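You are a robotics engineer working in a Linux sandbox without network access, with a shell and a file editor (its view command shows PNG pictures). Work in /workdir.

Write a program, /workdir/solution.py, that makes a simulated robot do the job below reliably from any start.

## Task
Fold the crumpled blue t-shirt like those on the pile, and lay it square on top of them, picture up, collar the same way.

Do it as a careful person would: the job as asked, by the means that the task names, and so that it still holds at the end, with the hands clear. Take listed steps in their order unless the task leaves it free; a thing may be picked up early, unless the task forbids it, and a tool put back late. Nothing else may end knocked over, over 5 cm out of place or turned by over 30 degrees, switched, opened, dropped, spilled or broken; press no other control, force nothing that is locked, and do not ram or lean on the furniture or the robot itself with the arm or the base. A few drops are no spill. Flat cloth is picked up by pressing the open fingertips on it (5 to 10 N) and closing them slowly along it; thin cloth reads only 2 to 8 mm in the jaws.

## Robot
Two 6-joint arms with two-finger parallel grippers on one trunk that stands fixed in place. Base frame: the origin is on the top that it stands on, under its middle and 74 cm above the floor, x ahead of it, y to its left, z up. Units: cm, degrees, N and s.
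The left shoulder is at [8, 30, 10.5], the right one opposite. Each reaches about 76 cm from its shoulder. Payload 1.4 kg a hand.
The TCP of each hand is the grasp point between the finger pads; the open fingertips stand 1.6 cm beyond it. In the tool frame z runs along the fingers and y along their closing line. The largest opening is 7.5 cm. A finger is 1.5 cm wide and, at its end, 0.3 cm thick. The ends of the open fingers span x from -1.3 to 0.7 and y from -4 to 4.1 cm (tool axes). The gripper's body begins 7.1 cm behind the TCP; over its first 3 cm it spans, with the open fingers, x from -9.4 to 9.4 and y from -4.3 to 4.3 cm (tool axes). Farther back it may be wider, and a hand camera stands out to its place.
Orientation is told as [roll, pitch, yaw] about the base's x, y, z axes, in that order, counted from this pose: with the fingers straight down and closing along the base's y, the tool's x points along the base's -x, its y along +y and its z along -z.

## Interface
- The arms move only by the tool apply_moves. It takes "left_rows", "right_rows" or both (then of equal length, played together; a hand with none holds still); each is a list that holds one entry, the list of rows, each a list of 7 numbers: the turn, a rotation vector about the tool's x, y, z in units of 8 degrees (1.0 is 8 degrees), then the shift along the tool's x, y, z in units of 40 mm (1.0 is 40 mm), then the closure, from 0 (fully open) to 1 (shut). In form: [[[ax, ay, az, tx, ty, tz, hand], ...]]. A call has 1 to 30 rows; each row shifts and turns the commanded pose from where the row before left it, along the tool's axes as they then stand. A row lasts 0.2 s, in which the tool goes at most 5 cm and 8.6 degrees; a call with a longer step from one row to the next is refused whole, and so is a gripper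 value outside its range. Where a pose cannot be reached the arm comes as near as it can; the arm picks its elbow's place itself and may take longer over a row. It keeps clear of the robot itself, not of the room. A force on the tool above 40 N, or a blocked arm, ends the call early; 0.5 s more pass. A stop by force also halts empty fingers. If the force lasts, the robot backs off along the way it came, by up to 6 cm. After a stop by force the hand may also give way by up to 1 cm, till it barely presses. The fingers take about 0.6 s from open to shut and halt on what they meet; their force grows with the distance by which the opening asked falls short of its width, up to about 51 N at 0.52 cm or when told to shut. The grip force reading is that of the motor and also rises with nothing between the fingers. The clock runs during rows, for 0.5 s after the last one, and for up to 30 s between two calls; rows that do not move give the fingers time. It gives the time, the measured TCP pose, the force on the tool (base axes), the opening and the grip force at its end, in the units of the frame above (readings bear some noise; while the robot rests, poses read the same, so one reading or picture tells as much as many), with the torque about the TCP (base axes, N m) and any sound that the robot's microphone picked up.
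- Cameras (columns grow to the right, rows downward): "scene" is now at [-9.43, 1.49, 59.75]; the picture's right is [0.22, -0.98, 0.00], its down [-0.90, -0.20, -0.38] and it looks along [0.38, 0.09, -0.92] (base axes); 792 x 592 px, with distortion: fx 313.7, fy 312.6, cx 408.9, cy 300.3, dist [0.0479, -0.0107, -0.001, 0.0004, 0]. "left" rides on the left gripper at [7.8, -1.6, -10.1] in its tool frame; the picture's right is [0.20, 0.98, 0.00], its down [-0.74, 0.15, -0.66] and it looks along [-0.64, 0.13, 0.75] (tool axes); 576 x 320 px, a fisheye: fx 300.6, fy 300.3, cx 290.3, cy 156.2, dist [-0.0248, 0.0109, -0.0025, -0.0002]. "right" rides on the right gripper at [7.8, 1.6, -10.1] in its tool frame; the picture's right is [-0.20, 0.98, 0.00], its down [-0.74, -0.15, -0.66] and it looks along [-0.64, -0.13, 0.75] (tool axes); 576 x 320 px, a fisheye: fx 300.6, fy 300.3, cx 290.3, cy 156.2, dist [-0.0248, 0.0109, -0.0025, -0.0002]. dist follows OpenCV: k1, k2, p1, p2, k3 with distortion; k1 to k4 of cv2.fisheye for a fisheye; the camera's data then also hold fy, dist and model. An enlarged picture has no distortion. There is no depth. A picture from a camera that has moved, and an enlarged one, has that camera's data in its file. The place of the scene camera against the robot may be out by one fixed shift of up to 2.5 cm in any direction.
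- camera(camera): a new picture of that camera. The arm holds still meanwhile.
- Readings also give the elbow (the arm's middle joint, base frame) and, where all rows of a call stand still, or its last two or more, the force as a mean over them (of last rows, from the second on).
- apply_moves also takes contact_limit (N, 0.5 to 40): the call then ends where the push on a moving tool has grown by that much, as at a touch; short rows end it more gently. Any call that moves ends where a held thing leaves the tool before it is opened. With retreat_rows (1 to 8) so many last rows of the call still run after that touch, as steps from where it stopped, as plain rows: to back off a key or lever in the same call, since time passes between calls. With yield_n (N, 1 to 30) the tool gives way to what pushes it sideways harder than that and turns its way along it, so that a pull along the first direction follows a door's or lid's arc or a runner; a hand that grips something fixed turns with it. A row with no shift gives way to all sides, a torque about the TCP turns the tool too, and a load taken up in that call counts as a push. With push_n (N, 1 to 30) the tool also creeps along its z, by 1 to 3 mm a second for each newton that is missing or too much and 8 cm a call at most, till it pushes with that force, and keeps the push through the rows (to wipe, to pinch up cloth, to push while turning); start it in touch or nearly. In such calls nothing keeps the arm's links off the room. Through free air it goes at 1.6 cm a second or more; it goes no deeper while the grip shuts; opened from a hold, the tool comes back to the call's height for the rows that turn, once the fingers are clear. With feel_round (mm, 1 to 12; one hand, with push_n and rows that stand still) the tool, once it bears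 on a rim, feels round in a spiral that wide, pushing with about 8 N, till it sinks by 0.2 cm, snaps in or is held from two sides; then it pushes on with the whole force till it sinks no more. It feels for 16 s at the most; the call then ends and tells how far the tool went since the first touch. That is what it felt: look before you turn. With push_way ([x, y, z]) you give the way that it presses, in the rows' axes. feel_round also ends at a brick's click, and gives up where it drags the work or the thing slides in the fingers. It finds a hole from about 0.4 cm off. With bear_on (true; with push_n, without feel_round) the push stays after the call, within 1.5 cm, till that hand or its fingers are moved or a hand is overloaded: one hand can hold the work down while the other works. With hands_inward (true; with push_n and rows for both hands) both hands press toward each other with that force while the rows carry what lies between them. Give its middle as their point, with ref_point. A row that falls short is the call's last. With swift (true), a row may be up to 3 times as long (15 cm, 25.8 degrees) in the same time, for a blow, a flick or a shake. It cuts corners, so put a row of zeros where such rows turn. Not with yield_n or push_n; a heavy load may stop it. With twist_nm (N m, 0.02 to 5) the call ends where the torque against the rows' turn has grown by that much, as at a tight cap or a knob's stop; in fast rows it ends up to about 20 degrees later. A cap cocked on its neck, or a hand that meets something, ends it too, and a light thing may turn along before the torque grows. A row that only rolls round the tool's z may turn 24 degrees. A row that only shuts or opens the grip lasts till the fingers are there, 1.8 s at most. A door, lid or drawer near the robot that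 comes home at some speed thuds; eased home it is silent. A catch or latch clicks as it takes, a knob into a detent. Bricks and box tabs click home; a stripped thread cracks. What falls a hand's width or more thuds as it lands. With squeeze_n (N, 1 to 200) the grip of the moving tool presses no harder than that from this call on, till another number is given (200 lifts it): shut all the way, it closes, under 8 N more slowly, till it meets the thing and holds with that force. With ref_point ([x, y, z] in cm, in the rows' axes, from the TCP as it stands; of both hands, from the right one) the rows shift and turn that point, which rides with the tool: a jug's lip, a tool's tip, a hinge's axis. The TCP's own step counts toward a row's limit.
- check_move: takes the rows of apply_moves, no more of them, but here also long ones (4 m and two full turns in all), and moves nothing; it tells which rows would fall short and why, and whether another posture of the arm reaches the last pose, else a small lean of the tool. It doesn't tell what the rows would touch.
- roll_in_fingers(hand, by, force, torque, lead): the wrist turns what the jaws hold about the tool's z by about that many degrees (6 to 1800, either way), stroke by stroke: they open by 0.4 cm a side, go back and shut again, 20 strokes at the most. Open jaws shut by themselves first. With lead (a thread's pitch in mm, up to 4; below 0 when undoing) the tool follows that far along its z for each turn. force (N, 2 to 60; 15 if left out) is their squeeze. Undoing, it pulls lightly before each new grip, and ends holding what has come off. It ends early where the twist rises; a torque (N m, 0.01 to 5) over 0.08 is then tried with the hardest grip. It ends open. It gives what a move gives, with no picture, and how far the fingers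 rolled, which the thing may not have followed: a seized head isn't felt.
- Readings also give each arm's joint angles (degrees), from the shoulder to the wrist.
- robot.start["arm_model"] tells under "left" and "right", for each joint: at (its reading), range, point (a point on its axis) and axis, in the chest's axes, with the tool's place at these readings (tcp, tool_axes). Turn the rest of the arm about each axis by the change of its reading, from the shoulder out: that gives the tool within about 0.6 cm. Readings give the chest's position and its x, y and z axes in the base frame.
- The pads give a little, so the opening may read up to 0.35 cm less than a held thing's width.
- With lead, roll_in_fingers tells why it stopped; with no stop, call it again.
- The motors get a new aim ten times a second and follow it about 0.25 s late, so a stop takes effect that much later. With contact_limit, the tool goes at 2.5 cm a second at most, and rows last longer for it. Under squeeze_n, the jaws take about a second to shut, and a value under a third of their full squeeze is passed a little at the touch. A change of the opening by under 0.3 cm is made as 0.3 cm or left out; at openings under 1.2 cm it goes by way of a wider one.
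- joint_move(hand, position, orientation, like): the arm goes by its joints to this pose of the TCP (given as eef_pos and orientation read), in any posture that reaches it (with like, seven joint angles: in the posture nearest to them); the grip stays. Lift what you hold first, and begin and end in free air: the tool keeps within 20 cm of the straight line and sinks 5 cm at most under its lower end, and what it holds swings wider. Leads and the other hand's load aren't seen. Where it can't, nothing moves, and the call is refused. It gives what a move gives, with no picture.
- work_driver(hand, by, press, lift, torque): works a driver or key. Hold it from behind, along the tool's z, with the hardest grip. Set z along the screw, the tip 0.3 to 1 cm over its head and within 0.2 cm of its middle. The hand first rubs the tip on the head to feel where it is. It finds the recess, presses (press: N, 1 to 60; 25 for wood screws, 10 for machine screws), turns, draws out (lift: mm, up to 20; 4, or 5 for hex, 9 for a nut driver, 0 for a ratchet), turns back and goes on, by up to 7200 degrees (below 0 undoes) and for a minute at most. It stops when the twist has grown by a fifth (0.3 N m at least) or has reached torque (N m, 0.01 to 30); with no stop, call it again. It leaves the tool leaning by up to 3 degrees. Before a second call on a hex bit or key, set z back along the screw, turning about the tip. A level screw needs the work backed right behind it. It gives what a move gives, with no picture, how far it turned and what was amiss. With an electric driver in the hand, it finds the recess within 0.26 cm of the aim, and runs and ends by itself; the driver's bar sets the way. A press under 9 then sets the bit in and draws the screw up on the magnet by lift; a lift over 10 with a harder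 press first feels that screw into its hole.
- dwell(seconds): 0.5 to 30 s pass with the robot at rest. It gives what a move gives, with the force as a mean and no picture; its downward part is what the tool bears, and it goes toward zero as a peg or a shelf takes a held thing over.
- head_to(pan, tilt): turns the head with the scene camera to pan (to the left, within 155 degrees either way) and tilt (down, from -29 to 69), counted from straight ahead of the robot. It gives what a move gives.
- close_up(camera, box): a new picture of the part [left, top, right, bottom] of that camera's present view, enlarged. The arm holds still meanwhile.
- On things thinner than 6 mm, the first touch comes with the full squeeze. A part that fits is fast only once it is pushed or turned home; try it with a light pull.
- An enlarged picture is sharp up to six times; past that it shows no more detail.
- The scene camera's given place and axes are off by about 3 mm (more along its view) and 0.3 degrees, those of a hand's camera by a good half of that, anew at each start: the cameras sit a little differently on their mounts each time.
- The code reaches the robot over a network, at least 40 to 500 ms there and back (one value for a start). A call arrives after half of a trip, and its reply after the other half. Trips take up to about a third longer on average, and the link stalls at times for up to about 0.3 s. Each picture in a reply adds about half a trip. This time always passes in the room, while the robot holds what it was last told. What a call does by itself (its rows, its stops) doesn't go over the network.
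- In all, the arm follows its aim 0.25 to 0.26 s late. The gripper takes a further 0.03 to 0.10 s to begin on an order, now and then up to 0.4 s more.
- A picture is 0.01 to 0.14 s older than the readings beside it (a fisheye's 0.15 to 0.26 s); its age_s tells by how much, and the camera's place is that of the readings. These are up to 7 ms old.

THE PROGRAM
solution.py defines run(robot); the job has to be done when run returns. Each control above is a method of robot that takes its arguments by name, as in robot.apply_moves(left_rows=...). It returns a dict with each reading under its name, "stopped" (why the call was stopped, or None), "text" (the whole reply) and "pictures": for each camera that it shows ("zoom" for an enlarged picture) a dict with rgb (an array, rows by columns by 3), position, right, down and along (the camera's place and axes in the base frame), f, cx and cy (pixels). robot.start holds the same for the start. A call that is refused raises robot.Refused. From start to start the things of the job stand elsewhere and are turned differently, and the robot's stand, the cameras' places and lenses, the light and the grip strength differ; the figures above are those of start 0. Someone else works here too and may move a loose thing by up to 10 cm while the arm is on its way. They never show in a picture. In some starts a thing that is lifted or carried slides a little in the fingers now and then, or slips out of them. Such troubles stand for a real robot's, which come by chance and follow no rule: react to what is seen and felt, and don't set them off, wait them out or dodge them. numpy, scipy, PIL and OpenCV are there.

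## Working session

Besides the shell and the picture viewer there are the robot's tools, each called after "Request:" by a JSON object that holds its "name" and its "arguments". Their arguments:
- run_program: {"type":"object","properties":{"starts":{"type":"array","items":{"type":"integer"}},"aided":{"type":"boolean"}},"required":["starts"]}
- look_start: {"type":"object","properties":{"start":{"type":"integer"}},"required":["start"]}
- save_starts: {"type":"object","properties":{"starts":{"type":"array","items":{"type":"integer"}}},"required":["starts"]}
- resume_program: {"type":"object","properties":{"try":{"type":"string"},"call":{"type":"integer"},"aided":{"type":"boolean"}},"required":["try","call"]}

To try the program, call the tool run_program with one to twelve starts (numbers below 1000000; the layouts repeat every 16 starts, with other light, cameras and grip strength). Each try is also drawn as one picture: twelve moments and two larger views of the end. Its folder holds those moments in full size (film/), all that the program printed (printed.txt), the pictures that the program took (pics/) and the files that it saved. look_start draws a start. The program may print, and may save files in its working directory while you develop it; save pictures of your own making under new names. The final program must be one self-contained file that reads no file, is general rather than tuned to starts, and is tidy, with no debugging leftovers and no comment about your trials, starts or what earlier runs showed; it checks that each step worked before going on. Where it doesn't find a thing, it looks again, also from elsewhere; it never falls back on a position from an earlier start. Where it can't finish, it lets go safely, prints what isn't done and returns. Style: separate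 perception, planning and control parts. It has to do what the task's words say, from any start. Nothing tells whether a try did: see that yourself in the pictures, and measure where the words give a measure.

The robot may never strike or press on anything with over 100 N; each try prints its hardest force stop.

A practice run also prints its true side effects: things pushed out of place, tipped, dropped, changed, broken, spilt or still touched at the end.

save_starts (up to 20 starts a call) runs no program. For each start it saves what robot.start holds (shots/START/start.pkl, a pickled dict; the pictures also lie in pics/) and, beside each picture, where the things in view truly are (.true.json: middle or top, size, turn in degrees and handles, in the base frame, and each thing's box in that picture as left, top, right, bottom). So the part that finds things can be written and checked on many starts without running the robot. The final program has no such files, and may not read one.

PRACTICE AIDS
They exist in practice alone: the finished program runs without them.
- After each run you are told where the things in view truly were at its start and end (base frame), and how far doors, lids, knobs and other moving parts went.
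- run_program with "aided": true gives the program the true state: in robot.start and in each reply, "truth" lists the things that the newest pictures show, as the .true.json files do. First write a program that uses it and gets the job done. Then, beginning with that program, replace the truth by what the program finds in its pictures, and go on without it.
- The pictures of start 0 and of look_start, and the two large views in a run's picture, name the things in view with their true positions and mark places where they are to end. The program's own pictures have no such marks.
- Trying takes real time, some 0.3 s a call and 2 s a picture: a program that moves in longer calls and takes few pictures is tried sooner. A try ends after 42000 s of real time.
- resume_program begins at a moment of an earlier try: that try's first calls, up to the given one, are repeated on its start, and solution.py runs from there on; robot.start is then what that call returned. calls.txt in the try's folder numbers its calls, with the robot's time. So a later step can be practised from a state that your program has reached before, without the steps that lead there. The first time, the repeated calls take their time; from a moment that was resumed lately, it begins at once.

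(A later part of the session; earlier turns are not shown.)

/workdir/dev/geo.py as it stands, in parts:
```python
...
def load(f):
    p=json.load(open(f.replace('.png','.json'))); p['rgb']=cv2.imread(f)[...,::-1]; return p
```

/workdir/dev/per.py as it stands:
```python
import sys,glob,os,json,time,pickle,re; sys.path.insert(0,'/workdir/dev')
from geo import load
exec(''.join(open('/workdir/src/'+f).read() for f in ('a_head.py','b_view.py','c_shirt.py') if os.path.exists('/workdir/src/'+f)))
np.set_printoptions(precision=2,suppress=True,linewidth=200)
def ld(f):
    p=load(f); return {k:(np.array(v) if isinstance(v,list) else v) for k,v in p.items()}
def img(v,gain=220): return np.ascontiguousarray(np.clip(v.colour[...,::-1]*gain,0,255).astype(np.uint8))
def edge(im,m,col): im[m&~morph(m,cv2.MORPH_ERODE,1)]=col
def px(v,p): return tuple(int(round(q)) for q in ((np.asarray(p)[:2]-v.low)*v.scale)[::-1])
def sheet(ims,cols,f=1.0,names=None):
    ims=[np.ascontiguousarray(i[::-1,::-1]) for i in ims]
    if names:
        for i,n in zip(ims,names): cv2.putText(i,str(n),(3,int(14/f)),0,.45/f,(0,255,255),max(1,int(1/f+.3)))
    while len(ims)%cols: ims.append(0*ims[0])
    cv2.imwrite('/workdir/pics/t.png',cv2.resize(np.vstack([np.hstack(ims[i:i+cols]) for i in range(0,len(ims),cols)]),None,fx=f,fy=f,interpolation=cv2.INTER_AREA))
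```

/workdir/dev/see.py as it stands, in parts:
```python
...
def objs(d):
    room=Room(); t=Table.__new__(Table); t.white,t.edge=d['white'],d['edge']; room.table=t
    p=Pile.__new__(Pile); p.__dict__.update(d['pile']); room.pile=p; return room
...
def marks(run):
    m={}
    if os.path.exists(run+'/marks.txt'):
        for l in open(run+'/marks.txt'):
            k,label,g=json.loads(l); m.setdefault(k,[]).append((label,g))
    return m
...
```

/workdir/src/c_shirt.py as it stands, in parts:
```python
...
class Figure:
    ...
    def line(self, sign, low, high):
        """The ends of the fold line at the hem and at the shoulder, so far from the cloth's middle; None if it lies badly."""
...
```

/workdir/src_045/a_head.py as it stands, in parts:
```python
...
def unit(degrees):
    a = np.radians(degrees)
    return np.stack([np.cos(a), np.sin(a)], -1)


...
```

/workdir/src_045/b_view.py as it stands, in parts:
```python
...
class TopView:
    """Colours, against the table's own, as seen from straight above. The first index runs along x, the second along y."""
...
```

```bash
cd /workdir && for s in 66 73; do echo "#### $s"; grep -A30 -E "^== 10 packet" runs/046_start$s/log.txt | grep -v TEXT | cut -c1-260 | head -24; done; for r in runs/04[3-6]*; do echo -n "$r: "; grep -E "^\[clamp>slide\]" $r/log.txt | awk 'NR%3==0' | grep -oE "w[0-9.]+ " | tr -d '\n'; echo; done
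```

```text
#### 66
== 10 packet {'left': (array([31.2, -0.9]), array([-86.7,  15. , -22. ])), 'right': (array([20.7, -1.5]), array([ 93.3,  10. , -28. ]))} t 243.3
[clamp>move] t=250.7 w=2940 | l [34.9 -0.6  4. ] e[0.3 0.1 0.7] a[-86  16 -21] F1.8 w6.91 | r [17.2 -1.6  4.3] e[-0.   0.1  0.6] a[ 94  12 -24] F1.3 w6.97 
      H[[19.6,1.6,0.3],[30.5,4.0,0.8]] S[[23.9,-1.1,0.7],[27.9,-1.3,1.2]] N[25.4,5.2,0.2] open 0.27 top 4.3 C[[15.8,3.1,1.0],[18.6,-16.0,2.0],[34.8,-13.4,1.7],[33.1,5.2,1.1]]
[clamp>slide] t=252.5 w=2952 | l [34.9 -0.6  1.5] e[0.3 0.1 1.3] a[-86  16 -21] F7.9 w6.91 | r [17.3 -1.5  2. ] e[-0.1  0.2  1.5] a[ 94  12 -24] F13.1 w6.94 
      H[[19.6,1.6,0.3],[30.5,4.1,0.8]] S[[23.9,-1.1,0.7],[27.9,-1.3,1.1]] N[25.3,5.3,0.2] open 0.27 top 4.3 C[[15.7,3.1,1.0],[18.6,-16.0,2.1],[34.8,-13.4,1.7],[33.1,5.2,0.9]]
[clamp>slide] t=257.2 w=3049 | l [31.6 -1.1  1.1] e[ 0.4 -0.2  1.6] a[-86  16 -21] F6.6 w0.59 | r [20.8 -1.1  1.2] e[0.1 0.4 0.9] a[ 94  12 -24] F3.2 w0.99 
      H[[21.7,2.3,2.0],[30.7,3.9,1.0]] S[[23.9,-1.2,0.7],[28.0,-1.3,0.7]] N[25.5,5.7,0.2] open 0.23 top 4.9 C[[19.2,4.3,2.5],[18.2,-15.2,2.4],[34.9,-13.6,1.5],[32.6,4.7,2.5]]
[clamp>slide] t=258.9 w=3090 | l [31.5 -1.1  1.1] e[ 0.4 -0.2  1.5] a[-86  16 -21] F6.5 w0.47 | r [20.8 -1.1  1.2] e[0.1 0.4 0.8] a[ 94  12 -24] F2.5 w0.99 
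      H[[21.7,2.3,2.0],[30.7,3.9,1.0]] S[[23.9,-1.2,0.7],[28.0,-1.3,0.7]] N[25.5,5.7,0.2] open 0.23 top 4.9 C[[19.2,4.3,2.5],[18.2,-15.2,2.4],[34.9,-13.6,1.5],[32.6,4.6,2.5]]
   audit trouble 1.2 at row 0 of 13
[unclamp>move] t=263.9 w=3190 | l [35.9 -0.8  1.5] e[-0.4 -0.2  0.4] a[-88  16 -21] F-0.5 w2.98 | r [17.7 -1.4  2.8] e[ 0.2  0.4 -0. ] a[ 93  11 -24] F0.0 w4.8 
      H[[21.4,2.3,1.6],[30.7,4.1,0.9]] S[[24.7,-1.1,1.1],[28.2,-1.5,1.3]] N[26.7,5.5,0.3] open 0.27 top 4.2 C[[18.0,3.9,0.7],[18.4,-15.5,2.5],[35.2,-13.8,2.6],[34.4,4.7,0.4]]
SETBACK the fingers missed some layers of the packet
[let_go>release] t=265.6 w=3210 | l [36.  -0.7  1.9] e[-0.2 -0.1  0.3] a[-88  16 -21] F-0.4 w3.47 | r [17.6 -1.7  3. ] e[ 0.1  0.1 -0.3] a[ 93  11 -24] F-0.4 w4.8 
      H[[21.4,2.3,1.6],[30.6,4.1,0.9]] S[[24.7,-1.1,1.1],[28.2,-1.5,1.3]] N[26.6,5.5,0.2] open 0.27 top 4.2 C[[18.0,3.8,0.8],[18.4,-15.5,2.5],[34.9,-14.0,2.1],[34.3,4.7,0.4]]
[park>move] t=270.9 w=3240 | l [25.  34.6 20.2] e[ 0.1 -0.2 -0.3] a[14 20  0] F-1.8 w4.06 | r [ 25.5 -30.   20.3] e[-0.  -0.  -0.2] a[ 0 20  0] F-2.3 w3.97 
      H[[21.4,2.3,1.6],[30.6,4.1,0.8]] S[[24.6,-1.1,1.0],[28.1,-1.5,1.3]] N[26.5,5.5,0.2] open 0.27 top 4.2 C[[18.0,3.9,0.9],[18.4,-15.5,2.4],[34.9,-14.0,2.2],[34.2,4.7,0.4]]
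   packet [-9.2 -6.1] [ 9.  17.5] 1.2418166035524383 87.41549581539307
== 11 packet {'left': (array([32.1, -3.2]), array([-92.6,  15. , -22. ])), 'right': (array([22.4, -2.8]), array([ 87.4,  10. , -28. ]))} t 270.9
[clamp>move] t=277.9 w=3252 | l [34.8 -3.1  3.6] e[0.1 0.2 0.4] a[-92  17 -20] F0.2 w6.88 | r [19.7 -2.6  4.1] e[-0.1  0.   0.4] a[ 87  10 -28] F0.9 w6.85 
      H[[21.3,2.4,1.7],[30.6,4.1,0.8]] S[[24.6,-1.1,1.0],[28.1,-1.5,1.3]] N[26.5,5.5,0.2] open 0.27 top 3.9 C[[17.9,3.9,0.8],[18.3,-15.6,2.4],[34.9,-14.0,2.2],[34.2,4.7,0.4]]
[clamp>slide] t=279.8 w=3274 | l [34.8 -3.3  1.5] e[0.2 0.  1.4] a[-92  17 -20] F7.9 w6.85 | r [19.7 -2.6  2.1] e[-0.   0.   1.4] a[ 87  10 -28] F9.6 w6.85 
      H[[21.4,2.4,1.6],[30.6,4.1,0.9]] S[[24.6,-1.1,1.0],[28.2,-1.5,1.3]] N[26.6,5.5,0.2] open 0.27 top 3.9 C[[17.9,4.0,0.9],[18.4,-15.6,2.4],[34.9,-14.0,2.2],[34.2,4.7,0.4]]
[clamp>slide] t=284.6 w=3408 | l [32.7 -3.3  0.9] e[ 0.6 -0.1  1.3] a[-92  17 -20] F6.0 w0.5 | r [22.4 -2.5  0.8] e[0.  0.2 0.7] a[ 87  10 -28] F2.7 w1.02 
#### 73
== 10 packet {'left': (array([30.7, -0.2]), array([-90.4,  15. , -22. ])), 'right': (array([20.2, -0.2]), array([ 89.6,  10. , -28. ]))} t 211.0
[clamp>move] t=217.2 w=2902 | l [34.8  0.1  3.8] e[0.1 0.3 0.6] a[-90  16 -20] F0.0 w6.86 | r [14.6 -0.   3.9] e[-0.3  0.1  0.3] a[ 88   8 -17] F1.5 w6.87 
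      H[[19.1,4.0,0.5],[28.8,3.9,0.6]] S[[27.2,-0.7,1.6],[23.6,-1.8,2.6]] N[25.3,5.1,0.2] open 0.28 top 4.0 C[[13.6,3.0,1.0],[17.1,-14.8,2.0],[33.3,-13.7,3.1],[34.2,4.7,2.0]]
[clamp>slide] t=218.8 w=2910 | l [35.1 -0.2  1.5] e[0.4 0.1 1.3] a[-90  16 -20] F9.5 w6.83 | r [15.1 -0.2  1.5] e[-0.  -0.   1.5] a[ 88   8 -17] F11.3 w6.86 
      H[[19.1,4.0,0.5],[28.8,3.9,0.6]] S[[27.2,-0.7,1.6],[23.6,-1.7,2.6]] N[25.3,5.1,0.2] open 0.28 top 4.0 C[[13.6,3.0,1.0],[17.1,-14.8,2.1],[33.3,-13.7,3.1],[34.2,4.8,1.9]]
[clamp>slide] t=227.8 w=3083 | l [31.6 -0.4  0.7] e[ 1.  -0.2  1.2] a[-90  16 -20] F4.1 w0.5 | r [20.2 -0.   0.9] e[-0.   0.1  0.8] a[ 88   8 -17] F4.4 w0.99 
      H[[21.0,4.1,1.9],[28.7,4.3,0.6]] S[[27.2,-0.9,0.8],[23.9,-1.5,1.6]] N[25.8,5.4,0.2] open 0.23 top 5.0 C[[19.2,4.8,4.2],[16.9,-14.0,2.1],[33.2,-13.6,3.1],[32.2,5.4,2.1]]
[clamp>slide] t=229.3 w=3114 | l [31.6 -0.5  0.7] e[ 1.  -0.2  1.1] a[-90  16 -20] F4.9 w0.43 | r [20.2 -0.1  0.9] e[0.1 0.1 0.7] a[ 88   8 -17] F4.1 w0.87 
      H[[21.1,4.1,1.9],[28.7,4.3,0.6]] S[[27.3,-0.9,0.8],[23.9,-1.5,1.6]] N[25.8,5.4,0.2] open 0.23 top 5.0 C[[19.2,4.7,4.2],[16.9,-14.0,2.1],[33.2,-13.6,3.1],[32.1,5.3,2.1]]
   audit trouble 1.9 at row 0 of 13
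[unclamp>move] t=233.3 w=3180 | l [35.7 -0.3  1.3] e[-0.1 -0.1  0.2] a[-91  17 -20] F-0.7 w2.98 | r [16.9  0.1  2.1] e[ 0.2  0.2 -0.3] a[ 87   8 -17] F-0.4 w4.21 
      H[[20.6,4.5,1.3],[28.9,4.2,1.0]] S[[27.3,-1.0,1.5],[24.3,-1.8,2.5]] N[26.5,5.3,0.5] open 0.27 top 4.0 C[[17.8,5.2,2.0],[16.8,-14.2,1.7],[33.2,-14.0,2.9],[35.4,3.9,1.1]]
SETBACK the fingers missed some layers of the packet
[let_go>release] t=234.7 w=3197 | l [35.7 -0.2  1.5] e[-0. -0. -0.] a[-91  17 -20] F-1.2 w3.49 | r [16.8 -0.2  2.2] e[ 0.1 -0.1 -0.7] a[ 87   8 -17] F-0.9 w4.21 
      H[[20.6,4.5,1.4],[28.8,4.2,0.9]] S[[27.3,-1.0,1.5],[24.2,-1.9,2.5]] N[26.3,5.3,0.5] open 0.26 top 4.0 C[[17.8,5.1,2.1],[16.8,-14.3,1.6],[33.2,-14.0,2.9],[35.2,4.0,1.3]]
[park>move] t=239.9 w=3221 | l [25.2 34.7 20. ] e[ 0.3 -0.  -0.5] a[14 20  0] F-1.9 w4.07 | r [ 25.5 -30.1  20.1] e[-0.  -0.1 -0.4] a[ 0 20  0] F-0.9 w3.91 
      H[[20.7,4.5,1.2],[28.8,4.3,0.9]] S[[27.3,-1.0,1.5],[24.3,-1.9,2.5]] N[26.4,5.4,0.4] open 0.26 top 4.0 C[[17.9,5.1,2.0],[16.9,-14.3,1.7],[33.2,-14.0,2.9],[35.2,4.1,1.4]]
   packet [-10.   -5.6] [ 8.9 17.2] 0.9165745214165248 79.97023192367328
== 11 packet {'left': (array([31.6, -2.1]), array([-100.,   15.,  -22.])), 'right': (array([22.1, -0.4]), array([ 80.,  10., -28.]))} t 239.9
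[clamp>move] t=246.1 w=3232 | l [34.6 -2.6  3.7] e[0.2 0.  0.5] a[-99  18 -18] F-0.6 w6.87 | r [18.8  0.3  4.1] e[0.  0.2 0.5] a[ 80  10 -28] F1.5 w6.94 
      H[[20.7,4.5,1.2],[28.8,4.3,0.9]] S[[27.3,-1.0,1.5],[24.3,-1.9,2.5]] N[26.4,5.4,0.4] open 0.26 top 4.0 C[[17.9,5.1,2.0],[16.9,-14.3,1.7],[33.2,-14.0,2.9],[35.2,4.1,1.4]]
[clamp>slide] t=247.8 w=3242 | l [34.5 -2.6  1.5] e[0.2 0.1 1.5] a[-99  18 -18] F7.1 w6.86 | r [18.8  0.3  2.1] e[0.  0.1 1.4] a[ 80  10 -28] F10.8 w6.92 
      H[[20.7,4.5,1.2],[28.8,4.3,0.9]] S[[27.3,-1.0,1.5],[24.3,-1.9,2.5]] N[26.4,5.4,0.4] open 0.26 top 4.0 C[[17.9,5.1,2.0],[16.9,-14.3,1.7],[33.2,-14.0,2.9],[35.2,4.1,1.4]]
[clamp>slide] t=256.7 w=3488 | l [32.  -2.1  0.8] e[0.4 0.1 1.2] a[-99  18 -18] F3.7 w0.6 | r [22.3 -0.1  1. ] e[0.2 0.3 0.8] a[ 80  10 -28] F4.5 w0.99 
runs/043_start48: w0.69 w0.73 
runs/044_start48: w0.73 w0.86 
runs/045_start48: w0.69 w0.82 
runs/046_start64: w0.67 w0.74 
runs/046_start65: w0.71 w0.76 
runs/046_start66: w0.47 w0.99 w0.37 w1.02 
runs/046_start67: w0.67 w0.78 
runs/046_start68: w0.83 w0.9 
runs/046_start69: 
runs/046_start72: 
runs/046_start73: w0.43 w0.87 w0.53 w0.9 w0.57 w1.2 
runs/046_start74: 
runs/046_start76: w0.72 w0.77 
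runs/046_start78: w0.84 w0.97 
runs/046_start79: w0.59 w0.86 
```

```bash
cd /workdir && python3 dev/see.py 4 0.8 046_start66:10,11 046_start73:10,11,12 046_start69:10 046_start72:7,8 046_start74:7
```

```text
(no output)
```

View /workdir/pics/t.png

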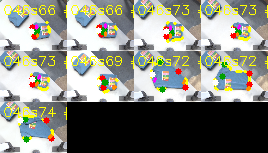

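```bash
cd /workdir && cat dev/see.py | head -60; python3 dev/see.py 3 7 046_start66:10,11 046_start73:10,11,12 046_start69:10 046_start72:7,8 046_start74:7
```

```text
# see.py cols scale  run_glob[:looks] ...   montage of looks with marks
exec(open('/workdir/dev/per.py').read())
def log(*a): pass
LOW,HIGH=np.array([2.,-38]),np.array([66.,46])
def objs(d):
    room=Room(); t=Table.__new__(Table); t.white,t.edge=d['white'],d['edge']; room.table=t
    p=Pile.__new__(Pile); p.__dict__.update(d['pile']); room.pile=p; return room
def sight_of(d):
    room=objs(d); pic,low,high=d['pics'][-1]
    v=TopView(pic,room.table,low,high,10,0.4)
    ps=v.patches(v.cloth&~room.pile.hides(v.xy,0.8),50)
    return Sight(v,ps[0],room),room
def marks(run):
    m={}
    if os.path.exists(run+'/marks.txt'):
        for l in open(run+'/marks.txt'):
            k,label,g=json.loads(l); m.setdefault(k,[]).append((label,g))
    return m
def tile(f,scale=5):
    d=pickle.load(open(f,'rb')); run=os.path.dirname(f); k=int(f[-6:-4]); s,room=sight_of(d)
    v=TopView(d['pics'][0][0],room.table,LOW,HIGH,scale,0.4); im=img(v)
    z=TopView(d['pics'][-1][0],room.table,LOW,HIGH,scale,0.4); lo,hi=d['pics'][-1][1:]
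    m=((v.xy>lo)&(v.xy<hi)).all(-1); im[m]=img(z)[m]
    im=np.ascontiguousarray((255*(im/255.)**0.7).astype(np.uint8))
    for p,st,fr in zip(s.outline.points[::2],s.outline.stitch[::2],s.free[::2]):
        if st>0.03: cv2.circle(im,px(v,p),1,(0,255,255),-1)
    t=d.get('truth')
    if t:
        for i,c in enumerate(t['own_corners']): cv2.circle(im,px(v,c),3,(0,0,255) if i<2 else (0,160,0),-1)
        cv2.circle(im,px(v,t['neck']),3,(255,255,255),-1)
    lab=''
    for label,g in marks(run).get(k,[]):
        lab+=' '+label
        for side,(x,y,yaw,*_) in g.items():
            col=(255,0,255) if side=='left' else (0,140,255); c=np.array([x,y]); u=unit(yaw+90)*1.8
            cv2.line(im,px(v,c-u),px(v,c+u),col,2); cv2.line(im,px(v,c),px(v,c+unit(yaw)*1.5),col,1)
    return im,f"{run.split('/')[-1].replace('_start','s')} #{k}{lab} t{d['t']:.0f}"
if __name__=='__main__':
    files=[]
    for a in sys.argv[3:]:
        pat,_,ks=a.partition(':')
        for run in sorted(glob.glob('/workdir/runs/'+pat),key=lambda r:[int(x) for x in re.findall(r'\d+',r)]):
            fs=sorted(glob.glob(run+'/look*.pkl'))
            if ks: fs=[fs[int(k)-(int(k)>0)] for k in ks.split(',') if len(fs)>=abs(int(k))]
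            files+=fs
    ts=[tile(f,float(sys.argv[2])) for f in files]
    sheet([t[0] for t in ts],int(sys.argv[1]),1.0,[t[1] for t in ts])
```

View /workdir/pics/t.png

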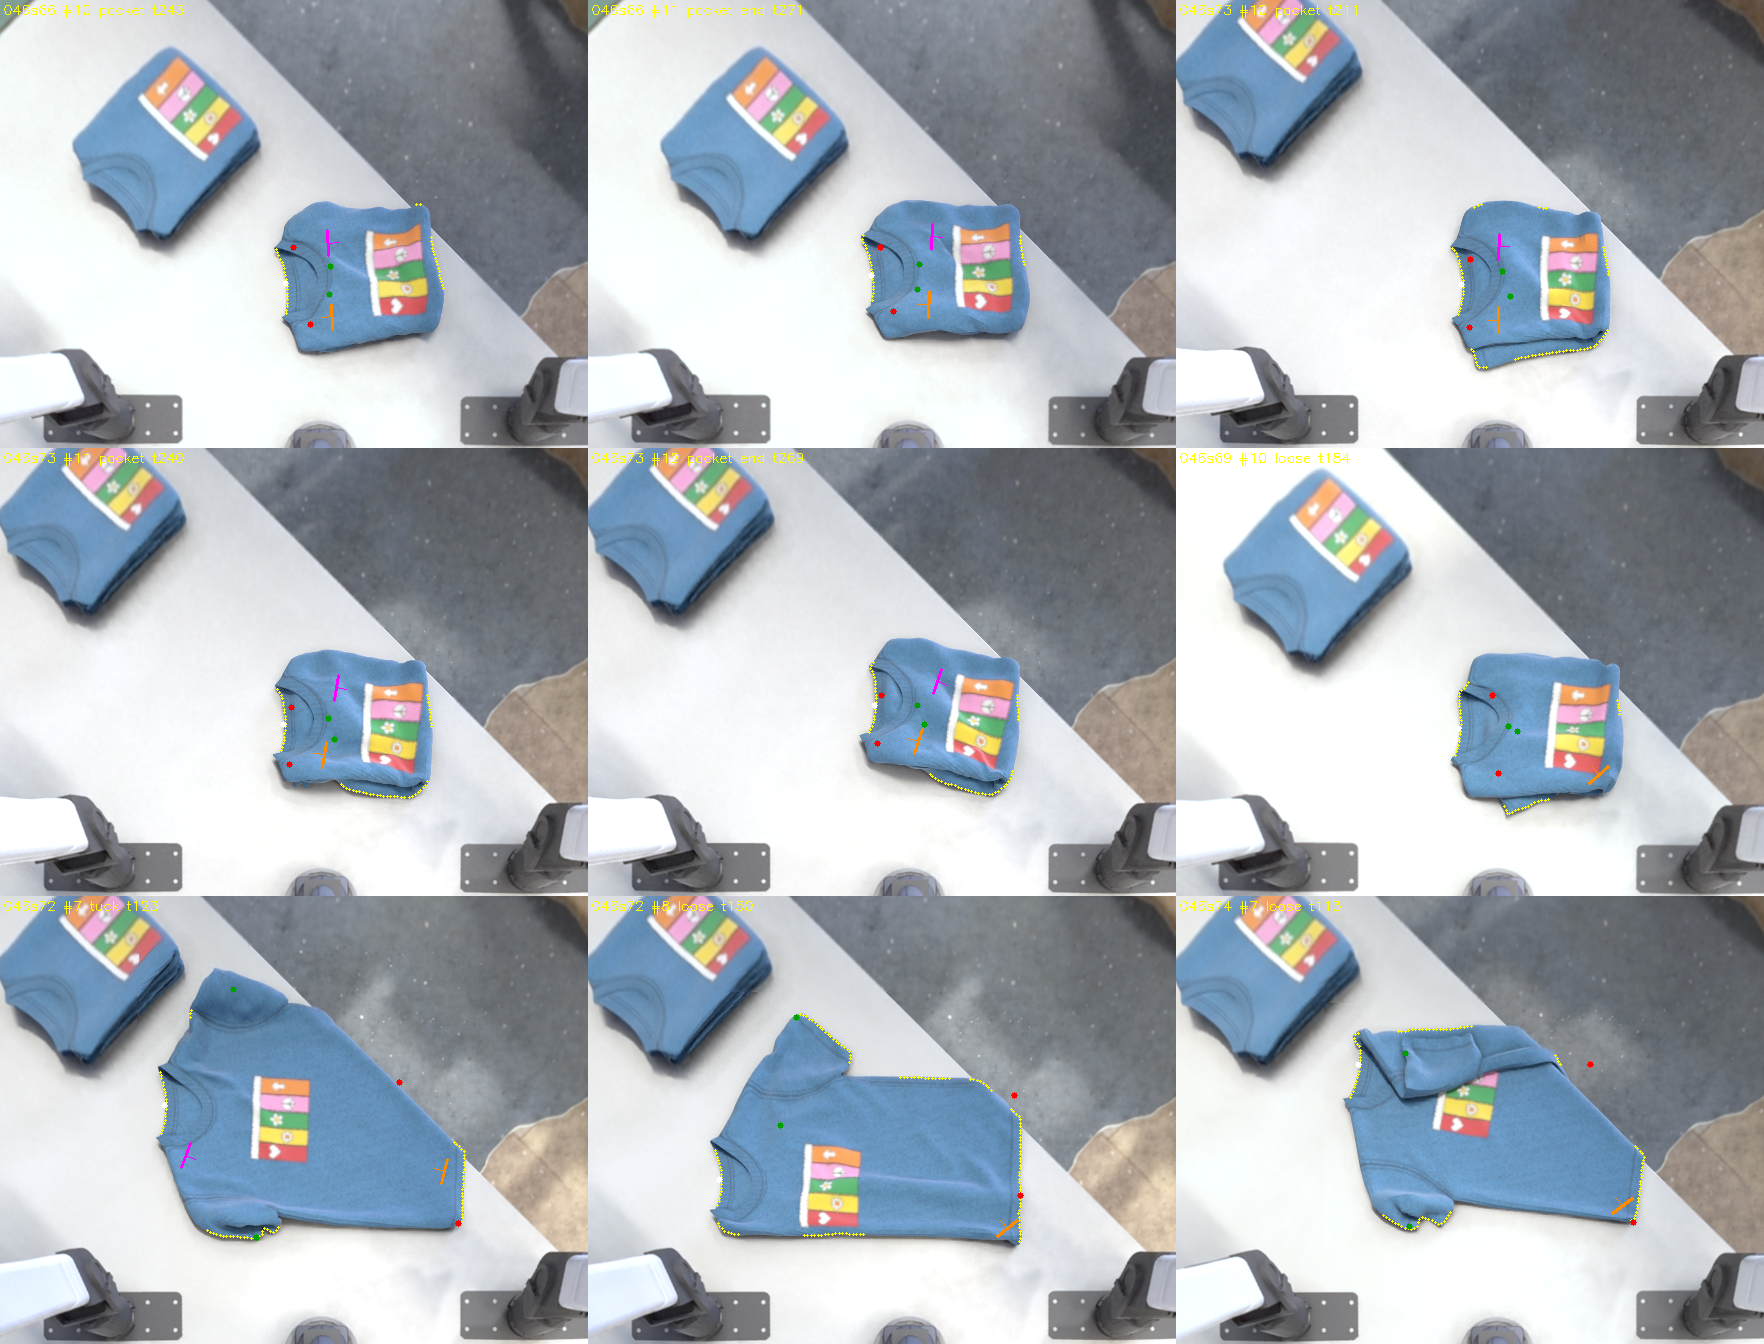

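```bash
cd /workdir && cat dev/hv.py dev/pk.py; python3 dev/hv.py '046*' 2>&1 | cut -c1-230 | head -80
```

```text
import sys,re,glob,pickle,numpy as np
np.set_printoptions(precision=1,suppress=True,linewidth=220,sign=' ',floatmode='fixed')
def arr(s): return np.array(s.replace(',',' ').replace('[',' ').replace(']',' ').split(),float)
rows=[]
for r in sorted(sum([glob.glob('/workdir/runs/'+p) for p in sys.argv[1].split(',')],[]),key=lambda r:[int(x) for x in re.findall(r'\d+',r)]):
    T=open(r+'/log.txt').read()
    if ' strip {' not in T: continue
    k=T.index(' strip {'); head=T[k:T.index('\n',k)]; g=[arr(x) for x in re.findall(r'array\((\[[^]]*\])\)',head)]
    mid=(g[0]+g[2])/2; u=(g[2]-g[0]); u/=np.linalg.norm(u); A=np.array([u,[-u[1],u[0]]]).T
    L=T[k:].split('\n'); out=[]; n=0
    for a,b in zip(L,L[1:]):
        if a.startswith('=='): break
        if not a.startswith('[') or 'H[' not in b: continue
        name=a[1:a.index(']')]
        l,rr=[arr(x) for x in re.findall(r'\| [lr] (\[[^]]*\])',a)]
        H=arr(re.search(r'H(\[\[.*?\]\])',b).group(1)).reshape(2,3); N=arr(re.search(r'N(\[.*?\])',b).group(1))
        f=lambda p:(p[...,:2]-mid)@A
        d=f(l)-f(rr); row=[f((l+rr)/2)[0],np.degrees(np.arctan2(d[1],d[0])),f(H).mean(0)[0],f(N)[0]]
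        if name=='pinch>press_and_close': out=[row]
        if name=='halve>move' and len(out)<3: out.append(row)
    if len(out)==3: rows.append(np.ravel(out)); print(r[-11:],mid,f'{np.degrees(np.arctan2(u[1],u[0])):5.1f}',*[np.array(o) for o in out],'| neck-hem',round(out[2][3]-out[2][2]-out[0][3]+out[0][2],1),'hem-hand',round(out[2][2]-out[2][0]-out[0][2],1),'neck-hand',round(out[2][3]-out[2][0]-out[0][3],1))
print('each: handX handTurn hemX neckX'); print(np.mean(rows,0).reshape(3,4)); print(np.std(rows,0).reshape(3,4))
# pk.py run_glob : packets before clamping, with the finger paths
import sys
args=sys.argv[1:]; sys.argv=sys.argv[:1]
src=open('/workdir/dev/see.py').read().split("if __name__")[0]; exec(src)
ims=[];names=[]
for pat in args:
  for r in sorted(glob.glob('/workdir/runs/'+pat),key=lambda r:[int(x) for x in re.findall(r'\d+',r)]):
    for k,ms in marks(r).items():
      for l,g in ms:
        if l!='packet': continue
        d=pickle.load(open(f'{r}/look{k:02d}.pkl','rb')); room=objs(d); pic,lo,hi=d['pics'][-1]
        c=(np.array(g['left'][:2])+g['right'][:2])/2+[0,-4]
        v=TopView(pic,room.table,c-17,c+17,10,0.4); im=img(v,300)
        for side,(x,y,yaw,*_) in g.items():
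            p=np.array([x,y]); q=p-5.8*unit(yaw-90)
            cv2.line(im,px(v,p),px(v,q),(255,0,255),2)
        t=d['truth']
        if t:
            for i,cc in enumerate(t['own_corners']): cv2.circle(im,px(v,cc),3,(0,0,255) if i<2 else (0,160,0),-1)
            for cc in t['corners']: cv2.circle(im,px(v,cc),3,(0,255,255),-1)
        ims.append(im); names.append(r.split('/')[-1].replace('_start','s')+f'#{k}')
sheet(ims,min(len(ims),6),1.0,names)
046_start64 [ 21.9   0.8]  -1.4 [-0.2  1.9 -0.3 -1.4] [ 3.5  1.9  2.2  1.3] [ 3.2 -1.4  1.3  0.9] | neck-hem 0.7 hem-hand -1.6 neck-hand -0.9
046_start65 [ 23.4   3.1]  -1.8 [-0.0 -2.9 -0.7  1.0] [ 2.0  2.3  1.1  1.4] [ 1.9 -0.4  2.1  1.9] | neck-hem -1.9 hem-hand 0.9 neck-hand -0.9
046_start66 [ 23.0   1.8]   4.3 [-0.1 -6.9 -1.0  3.0] [ 2.7  0.7  1.6  3.4] [ 2.3 -1.8  2.3  2.8] | neck-hem -3.5 hem-hand 0.9 neck-hand -2.6
046_start67 [ 23.6   2.9]  -3.8 [-0.1  0.9  1.2 -0.2] [ 2.3  3.3  1.4 -0.2] [ 1.9 -0.2  1.6  0.5] | neck-hem 0.4 hem-hand -1.6 neck-hand -1.2
046_start68 [ 24.0   3.1]  -1.9 [ 0.1  0.9  0.1 -0.0] [ 1.8  2.8  1.9 -0.1] [ 1.3 -0.9  2.3 -0.0] | neck-hem -2.1 hem-hand 0.8 neck-hand -1.3
046_start69 [ 24.5   3.4]  -2.3 [ 0.1 -6.5  0.4  1.3] [ 1.2  1.4  1.6  3.3] [ 1.0 -3.2  0.6  1.2] | neck-hem -0.3 hem-hand -0.8 neck-hand -1.2
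046_start73 [ 26.2   5.1]  -2.8 [ 0.2 -5.6 -0.1  0.9] [ 0.1  2.4 -1.0  0.4] [-0.0 -1.9 -2.1 -0.9] | neck-hem 0.2 hem-hand -2.0 neck-hand -1.8
046_start76 [ 25.4   4.3]  -4.3 [ 0.1  3.8  0.4  0.8] [-0.0  2.0  1.4 -1.1] [ 0.1  0.7  3.6  1.6] | neck-hem -2.3 hem-hand 3.0 neck-hand 0.7
046_start78 [ 24.0   2.6]  -2.6 [ 0.1 -4.1 -0.2  0.9] [ 1.6  2.2  1.5  1.9] [ 1.4 -2.2  3.5  0.1] | neck-hem -4.5 hem-hand 2.4 neck-hand -2.1
046_start79 [ 23.7   2.8]  -2.9 [ 0.0 -1.1  1.1  0.2] [ 1.8  2.9  1.6 -0.2] [ 1.6  0.1  2.5  0.7] | neck-hem -0.8 hem-hand -0.2 neck-hand -1.0
each: handX handTurn hemX neckX
[[ 0.0 -2.0  0.1  0.6]
 [ 1.7  2.2  1.3  1.0]
 [ 1.5 -1.1  1.8  0.9]]
[[ 0.1  3.6  0.7  1.1]
 [ 1.0  0.7  0.8  1.4]
 [ 0.9  1.1  1.6  1.0]]
```

```bash
cd /workdir && cat > dev/sp.py <<'EOF'
# sp.py run_globs : strip and the packet that followed, side by side
import sys
args=sys.argv[1:]; sys.argv=sys.argv[:1]
src=open('/workdir/dev/see.py').read().split("if __name__")[0]; exec(src)
ims=[];names=[]
for pat in args:
  for r in sorted(glob.glob('/workdir/runs/'+pat),key=lambda r:[int(x) for x in re.findall(r'\d+',r)]):
    for k,ms in marks(r).items():
      for l,g in ms:
        if l!='strip' or not os.path.exists(f'{r}/look{k+1:02d}.pkl'): continue
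        c=(np.array(g['left'][:2])+g['right'][:2])/2; row=[]
        for kk,lo_,hi_ in ((k,[-13,-24],[14,25]),(k+1,[-13,-21],[14,8])):
            d=pickle.load(open(f'{r}/look{kk:02d}.pkl','rb')); room=objs(d); pic,lo,hi=d['pics'][-1]
            v=TopView(pic,room.table,c+lo_,c+hi_,8,0.4); im=img(v,300)
            if kk==k:
              for side,(x,y,yaw,*_) in g.items():
                p=np.array([x,y]); u=3.5*unit(yaw+90)
                cv2.line(im,px(v,p-u),px(v,p+u),(255,0,255),1)
            t=d['truth']
            if t:
                for i,cc in enumerate(t['own_corners']): cv2.circle(im,px(v,cc),3,(0,0,255) if i<2 else (0,160,0),-1)
            row.append(im)
        h=min(i.shape[0] for i in row)
        ims.append(np.ascontiguousarray(np.hstack([i[:h] for i in row]))); names.append(r.split('/')[-1].replace('_start','s')+f'#{k}')
sheet(ims,min(len(ims),3),1.0,names)
EOF
python3 dev/sp.py '046*' '041*'
```

```text
Traceback (most recent call last):
  File "/workdir/dev/sp.py", line 25, in <module>
    sheet(ims,min(len(ims),3),1.0,names)
    ~~~~~^^^^^^^^^^^^^^^^^^^^^^^^^^^^^^^
  File "<string>", line 15, in sheet
ValueError: all the input array dimensions except for the concatenation axis must match exactly, but along dimension 0, the array at index 0 has size 216 and the array at index 2 has size 215
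```

View /workdir/pics/t.png

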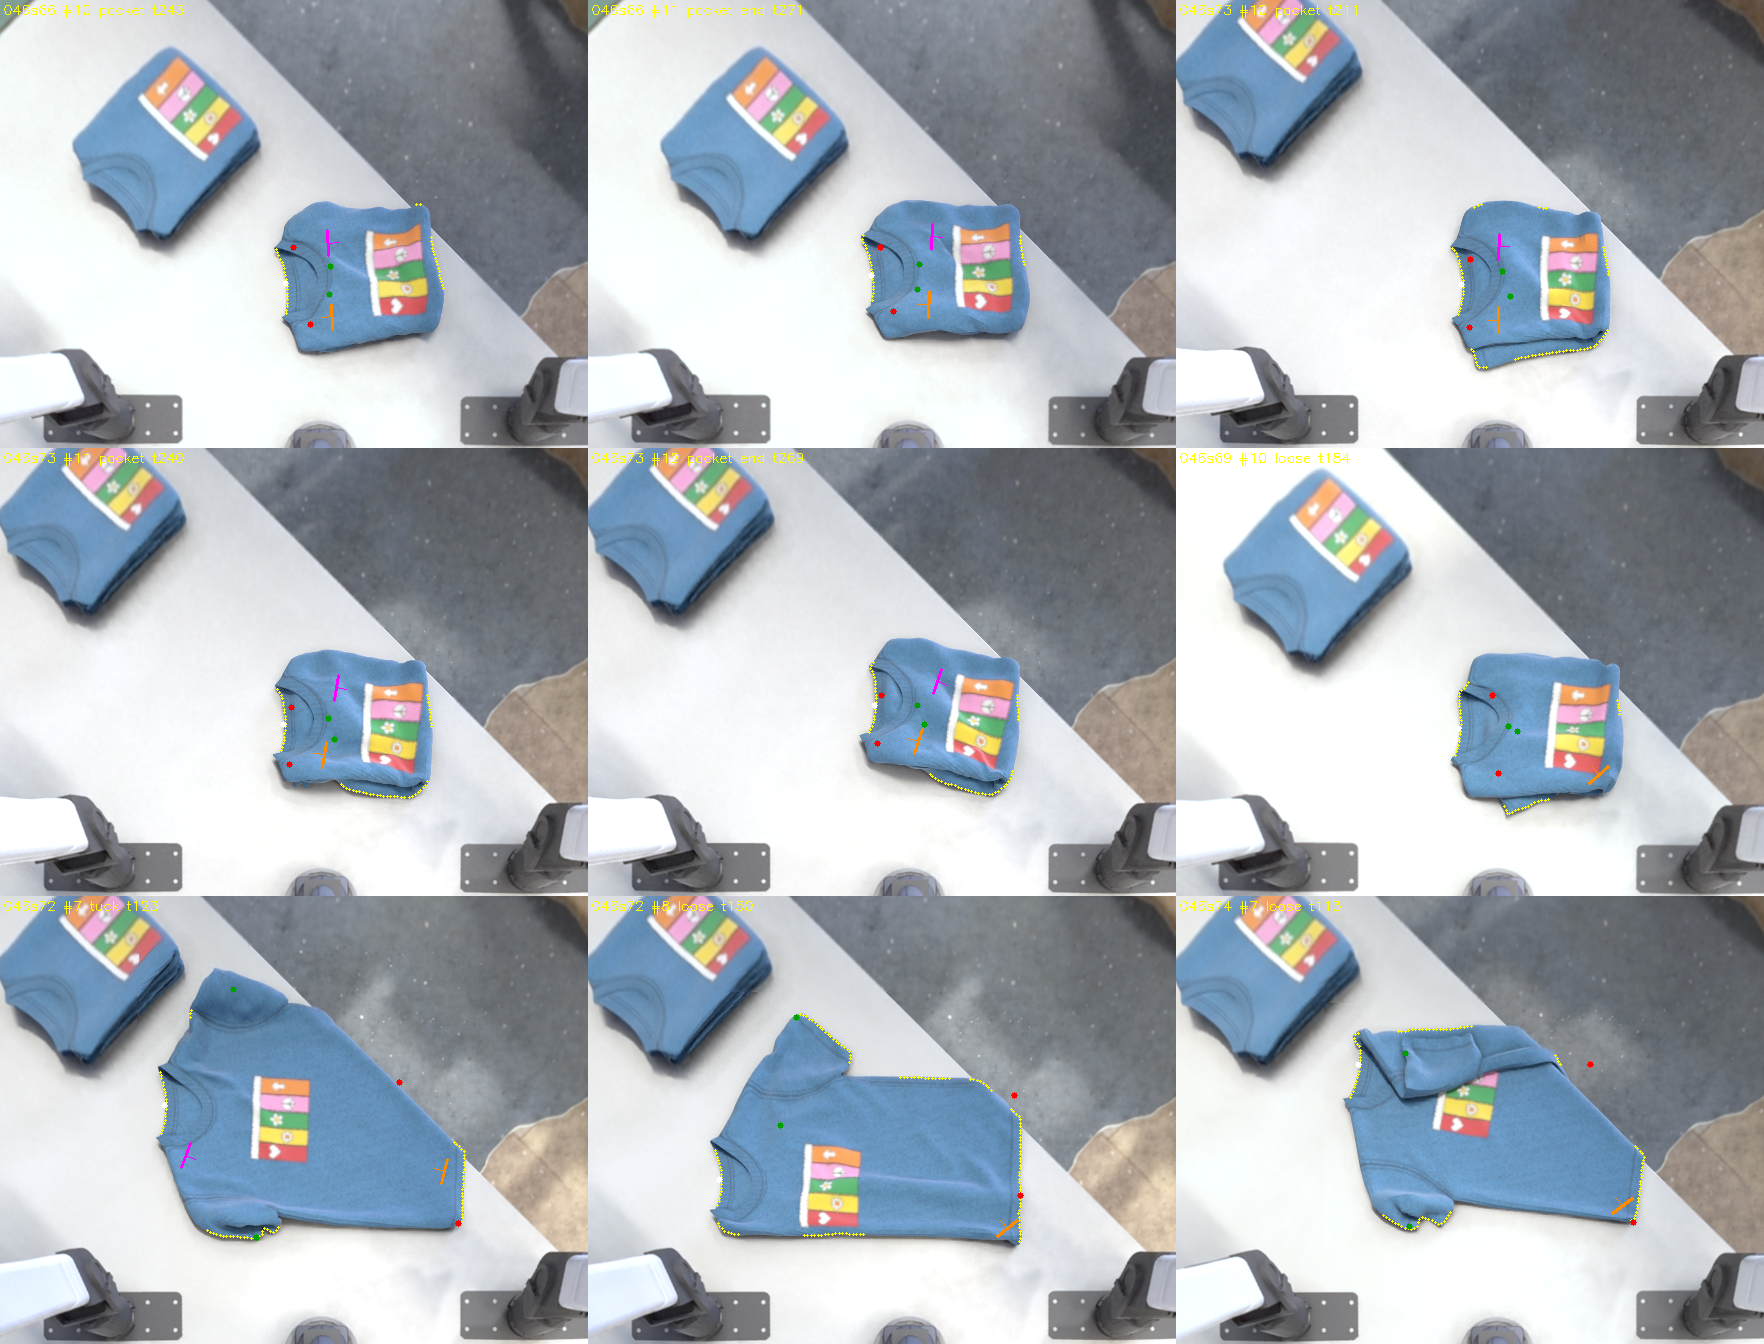

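```bash
cd /workdir && sed -i 's/ims.append(np.ascontiguousarray(np.hstack(\[i\[:h\] for i in row\])))/ims.append(cv2.resize(np.hstack([i[:h] for i in row]),(624,216)))/' dev/sp.py && python3 dev/sp.py '046*' '041*' && echo ok
```

```text
ok
```

View /workdir/pics/t.png

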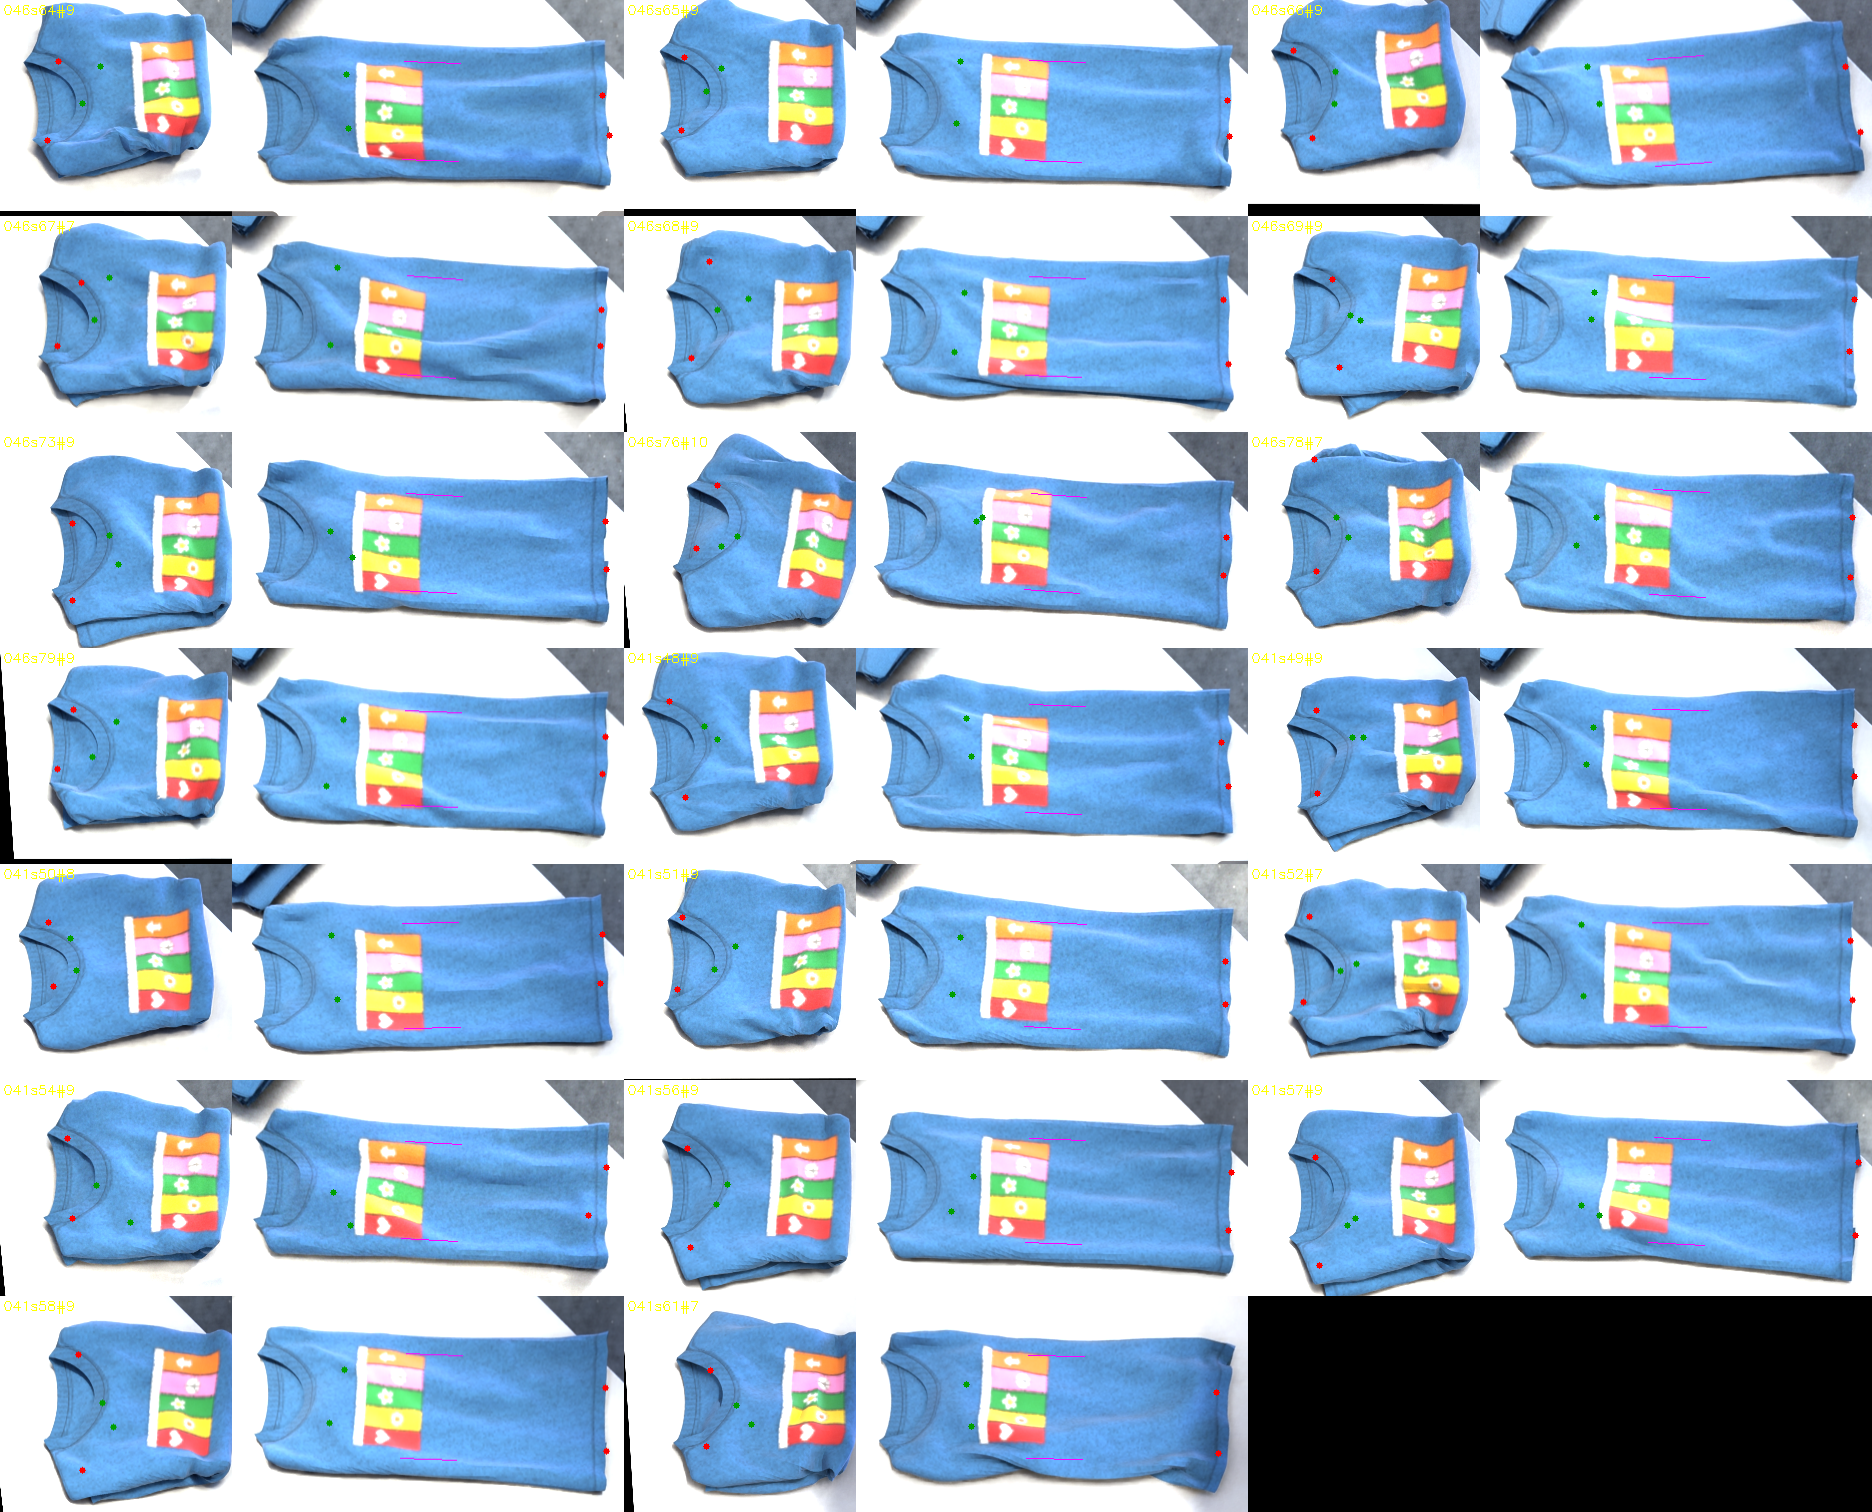

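```bash
cd /workdir && grep RESULT runs/046_start64/log.txt | cut -c1-900; ls runs/046_start64 runs/046_start64/pics | head -70; cat runs/046_start64/printed.txt | tail -20 | cut -c1-600; python3 - <<'EOF'
import json,glob
f=sorted(glob.glob('/workdir/shots/1/pics/*scene.true.json'))[0]
print(open(f).read()[:2500])
EOF
```

```text
RESULT corners [[-9.192158386362403, 8.755598533584276], [-11.168059768911602, -10.799089234990305], [6.13435016586078, -12.16898355539972], [9.161902453240346, 6.871865352860194]] top 7.9 {'name': 'blue t-shirt', 'centre': [43.7, 19.6, 5.4], 'corners': [[30.5, 21.1, 5.1], [43.2, 6.1, 5.2], [56.2, 17.6, 5.8], [44.6, 33.0, 4.9]], 'top_z': 7.9, 'own_corners': [[33.6, 23.8, 4.6], [41.1, 29.2, 5.2], [39.6, 23.1, 5.5], [44.8, 24.1, 4.9]], 'lies_open': 0.28, 'neck': [35.4, 27.1, 4.3]}
runs/046_start64:
calls.txt
film
film.png
log.txt
look01.pkl
look02.pkl
look03.pkl
look04.pkl
look05.pkl
look06.pkl
look07.pkl
look08.pkl
look09.pkl
look10.pkl
look11.pkl
marks.txt
pics
printed.txt
solution.py
states.txt

runs/046_start64/pics:
000_left.json
000_left.png
000_right.json
000_right.png
000_scene.json
000_scene.png
007_scene.json
007_scene.png
008_zoom.json
008_zoom.png
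009_zoom.json
009_zoom.png
010_zoom.json
010_zoom.png
011_zoom.json
011_zoom.png
023_zoom.json
023_zoom.png
024_zoom.json
024_zoom.png
038_zoom.json
038_zoom.png
039_zoom.json
039_zoom.png
044_zoom.json
044_zoom.png
045_zoom.json
045_zoom.png
063_zoom.json
063_zoom.png
064_zoom.json
064_zoom.png
069_zoom.json
069_zoom.png
070_zoom.json
070_zoom.png
087_zoom.json
087_zoom.png
088_zoom.json
088_zoom.png
103_zoom.json
103_zoom.png
104_zoom.json
104_zoom.png
118_zoom.json
118_zoom.png
119_zoom.json
{"time_s": 0.0, "things": [{"name": "blue t-shirt", "centre": [26.2, -1.0, 2.4], "corners": [[22.8, 10.2, 0.2], [18.3, -10.3, 2.7], [27.9, -13.8, 1.2], [34.2, 6.0, 1.2]], "top_z": 6.8, "own_corners": [[25.0, -3.8, 0.1], [27.2, -2.8, 0.1], [27.3, 4.3, 0.1], [31.7, -7.2, 0.7]], "lies_open": 0.24, "neck": [21.3, 2.6, 1.0], "box": [360, 233, 467, 311]}, {"name": "folded blue t-shirt", "centre": [46.2, 25.2, 3.1], "size": [18.9, 22.9, 2.1], "yaw": 46.0, "tilt": 0, "foot_top_z": [2.1, 4.2], "box": [253, 167, 357, 246]}, {"name": "folded blue t-shirt", "centre": [46.9, 25.7, 1.0], "size": [18.9, 22.9, 2.1], "yaw": 44.0, "tilt": 0, "foot_top_z": [-0.2, 2.2], "box": [259, 201, 358, 250]}]}
```

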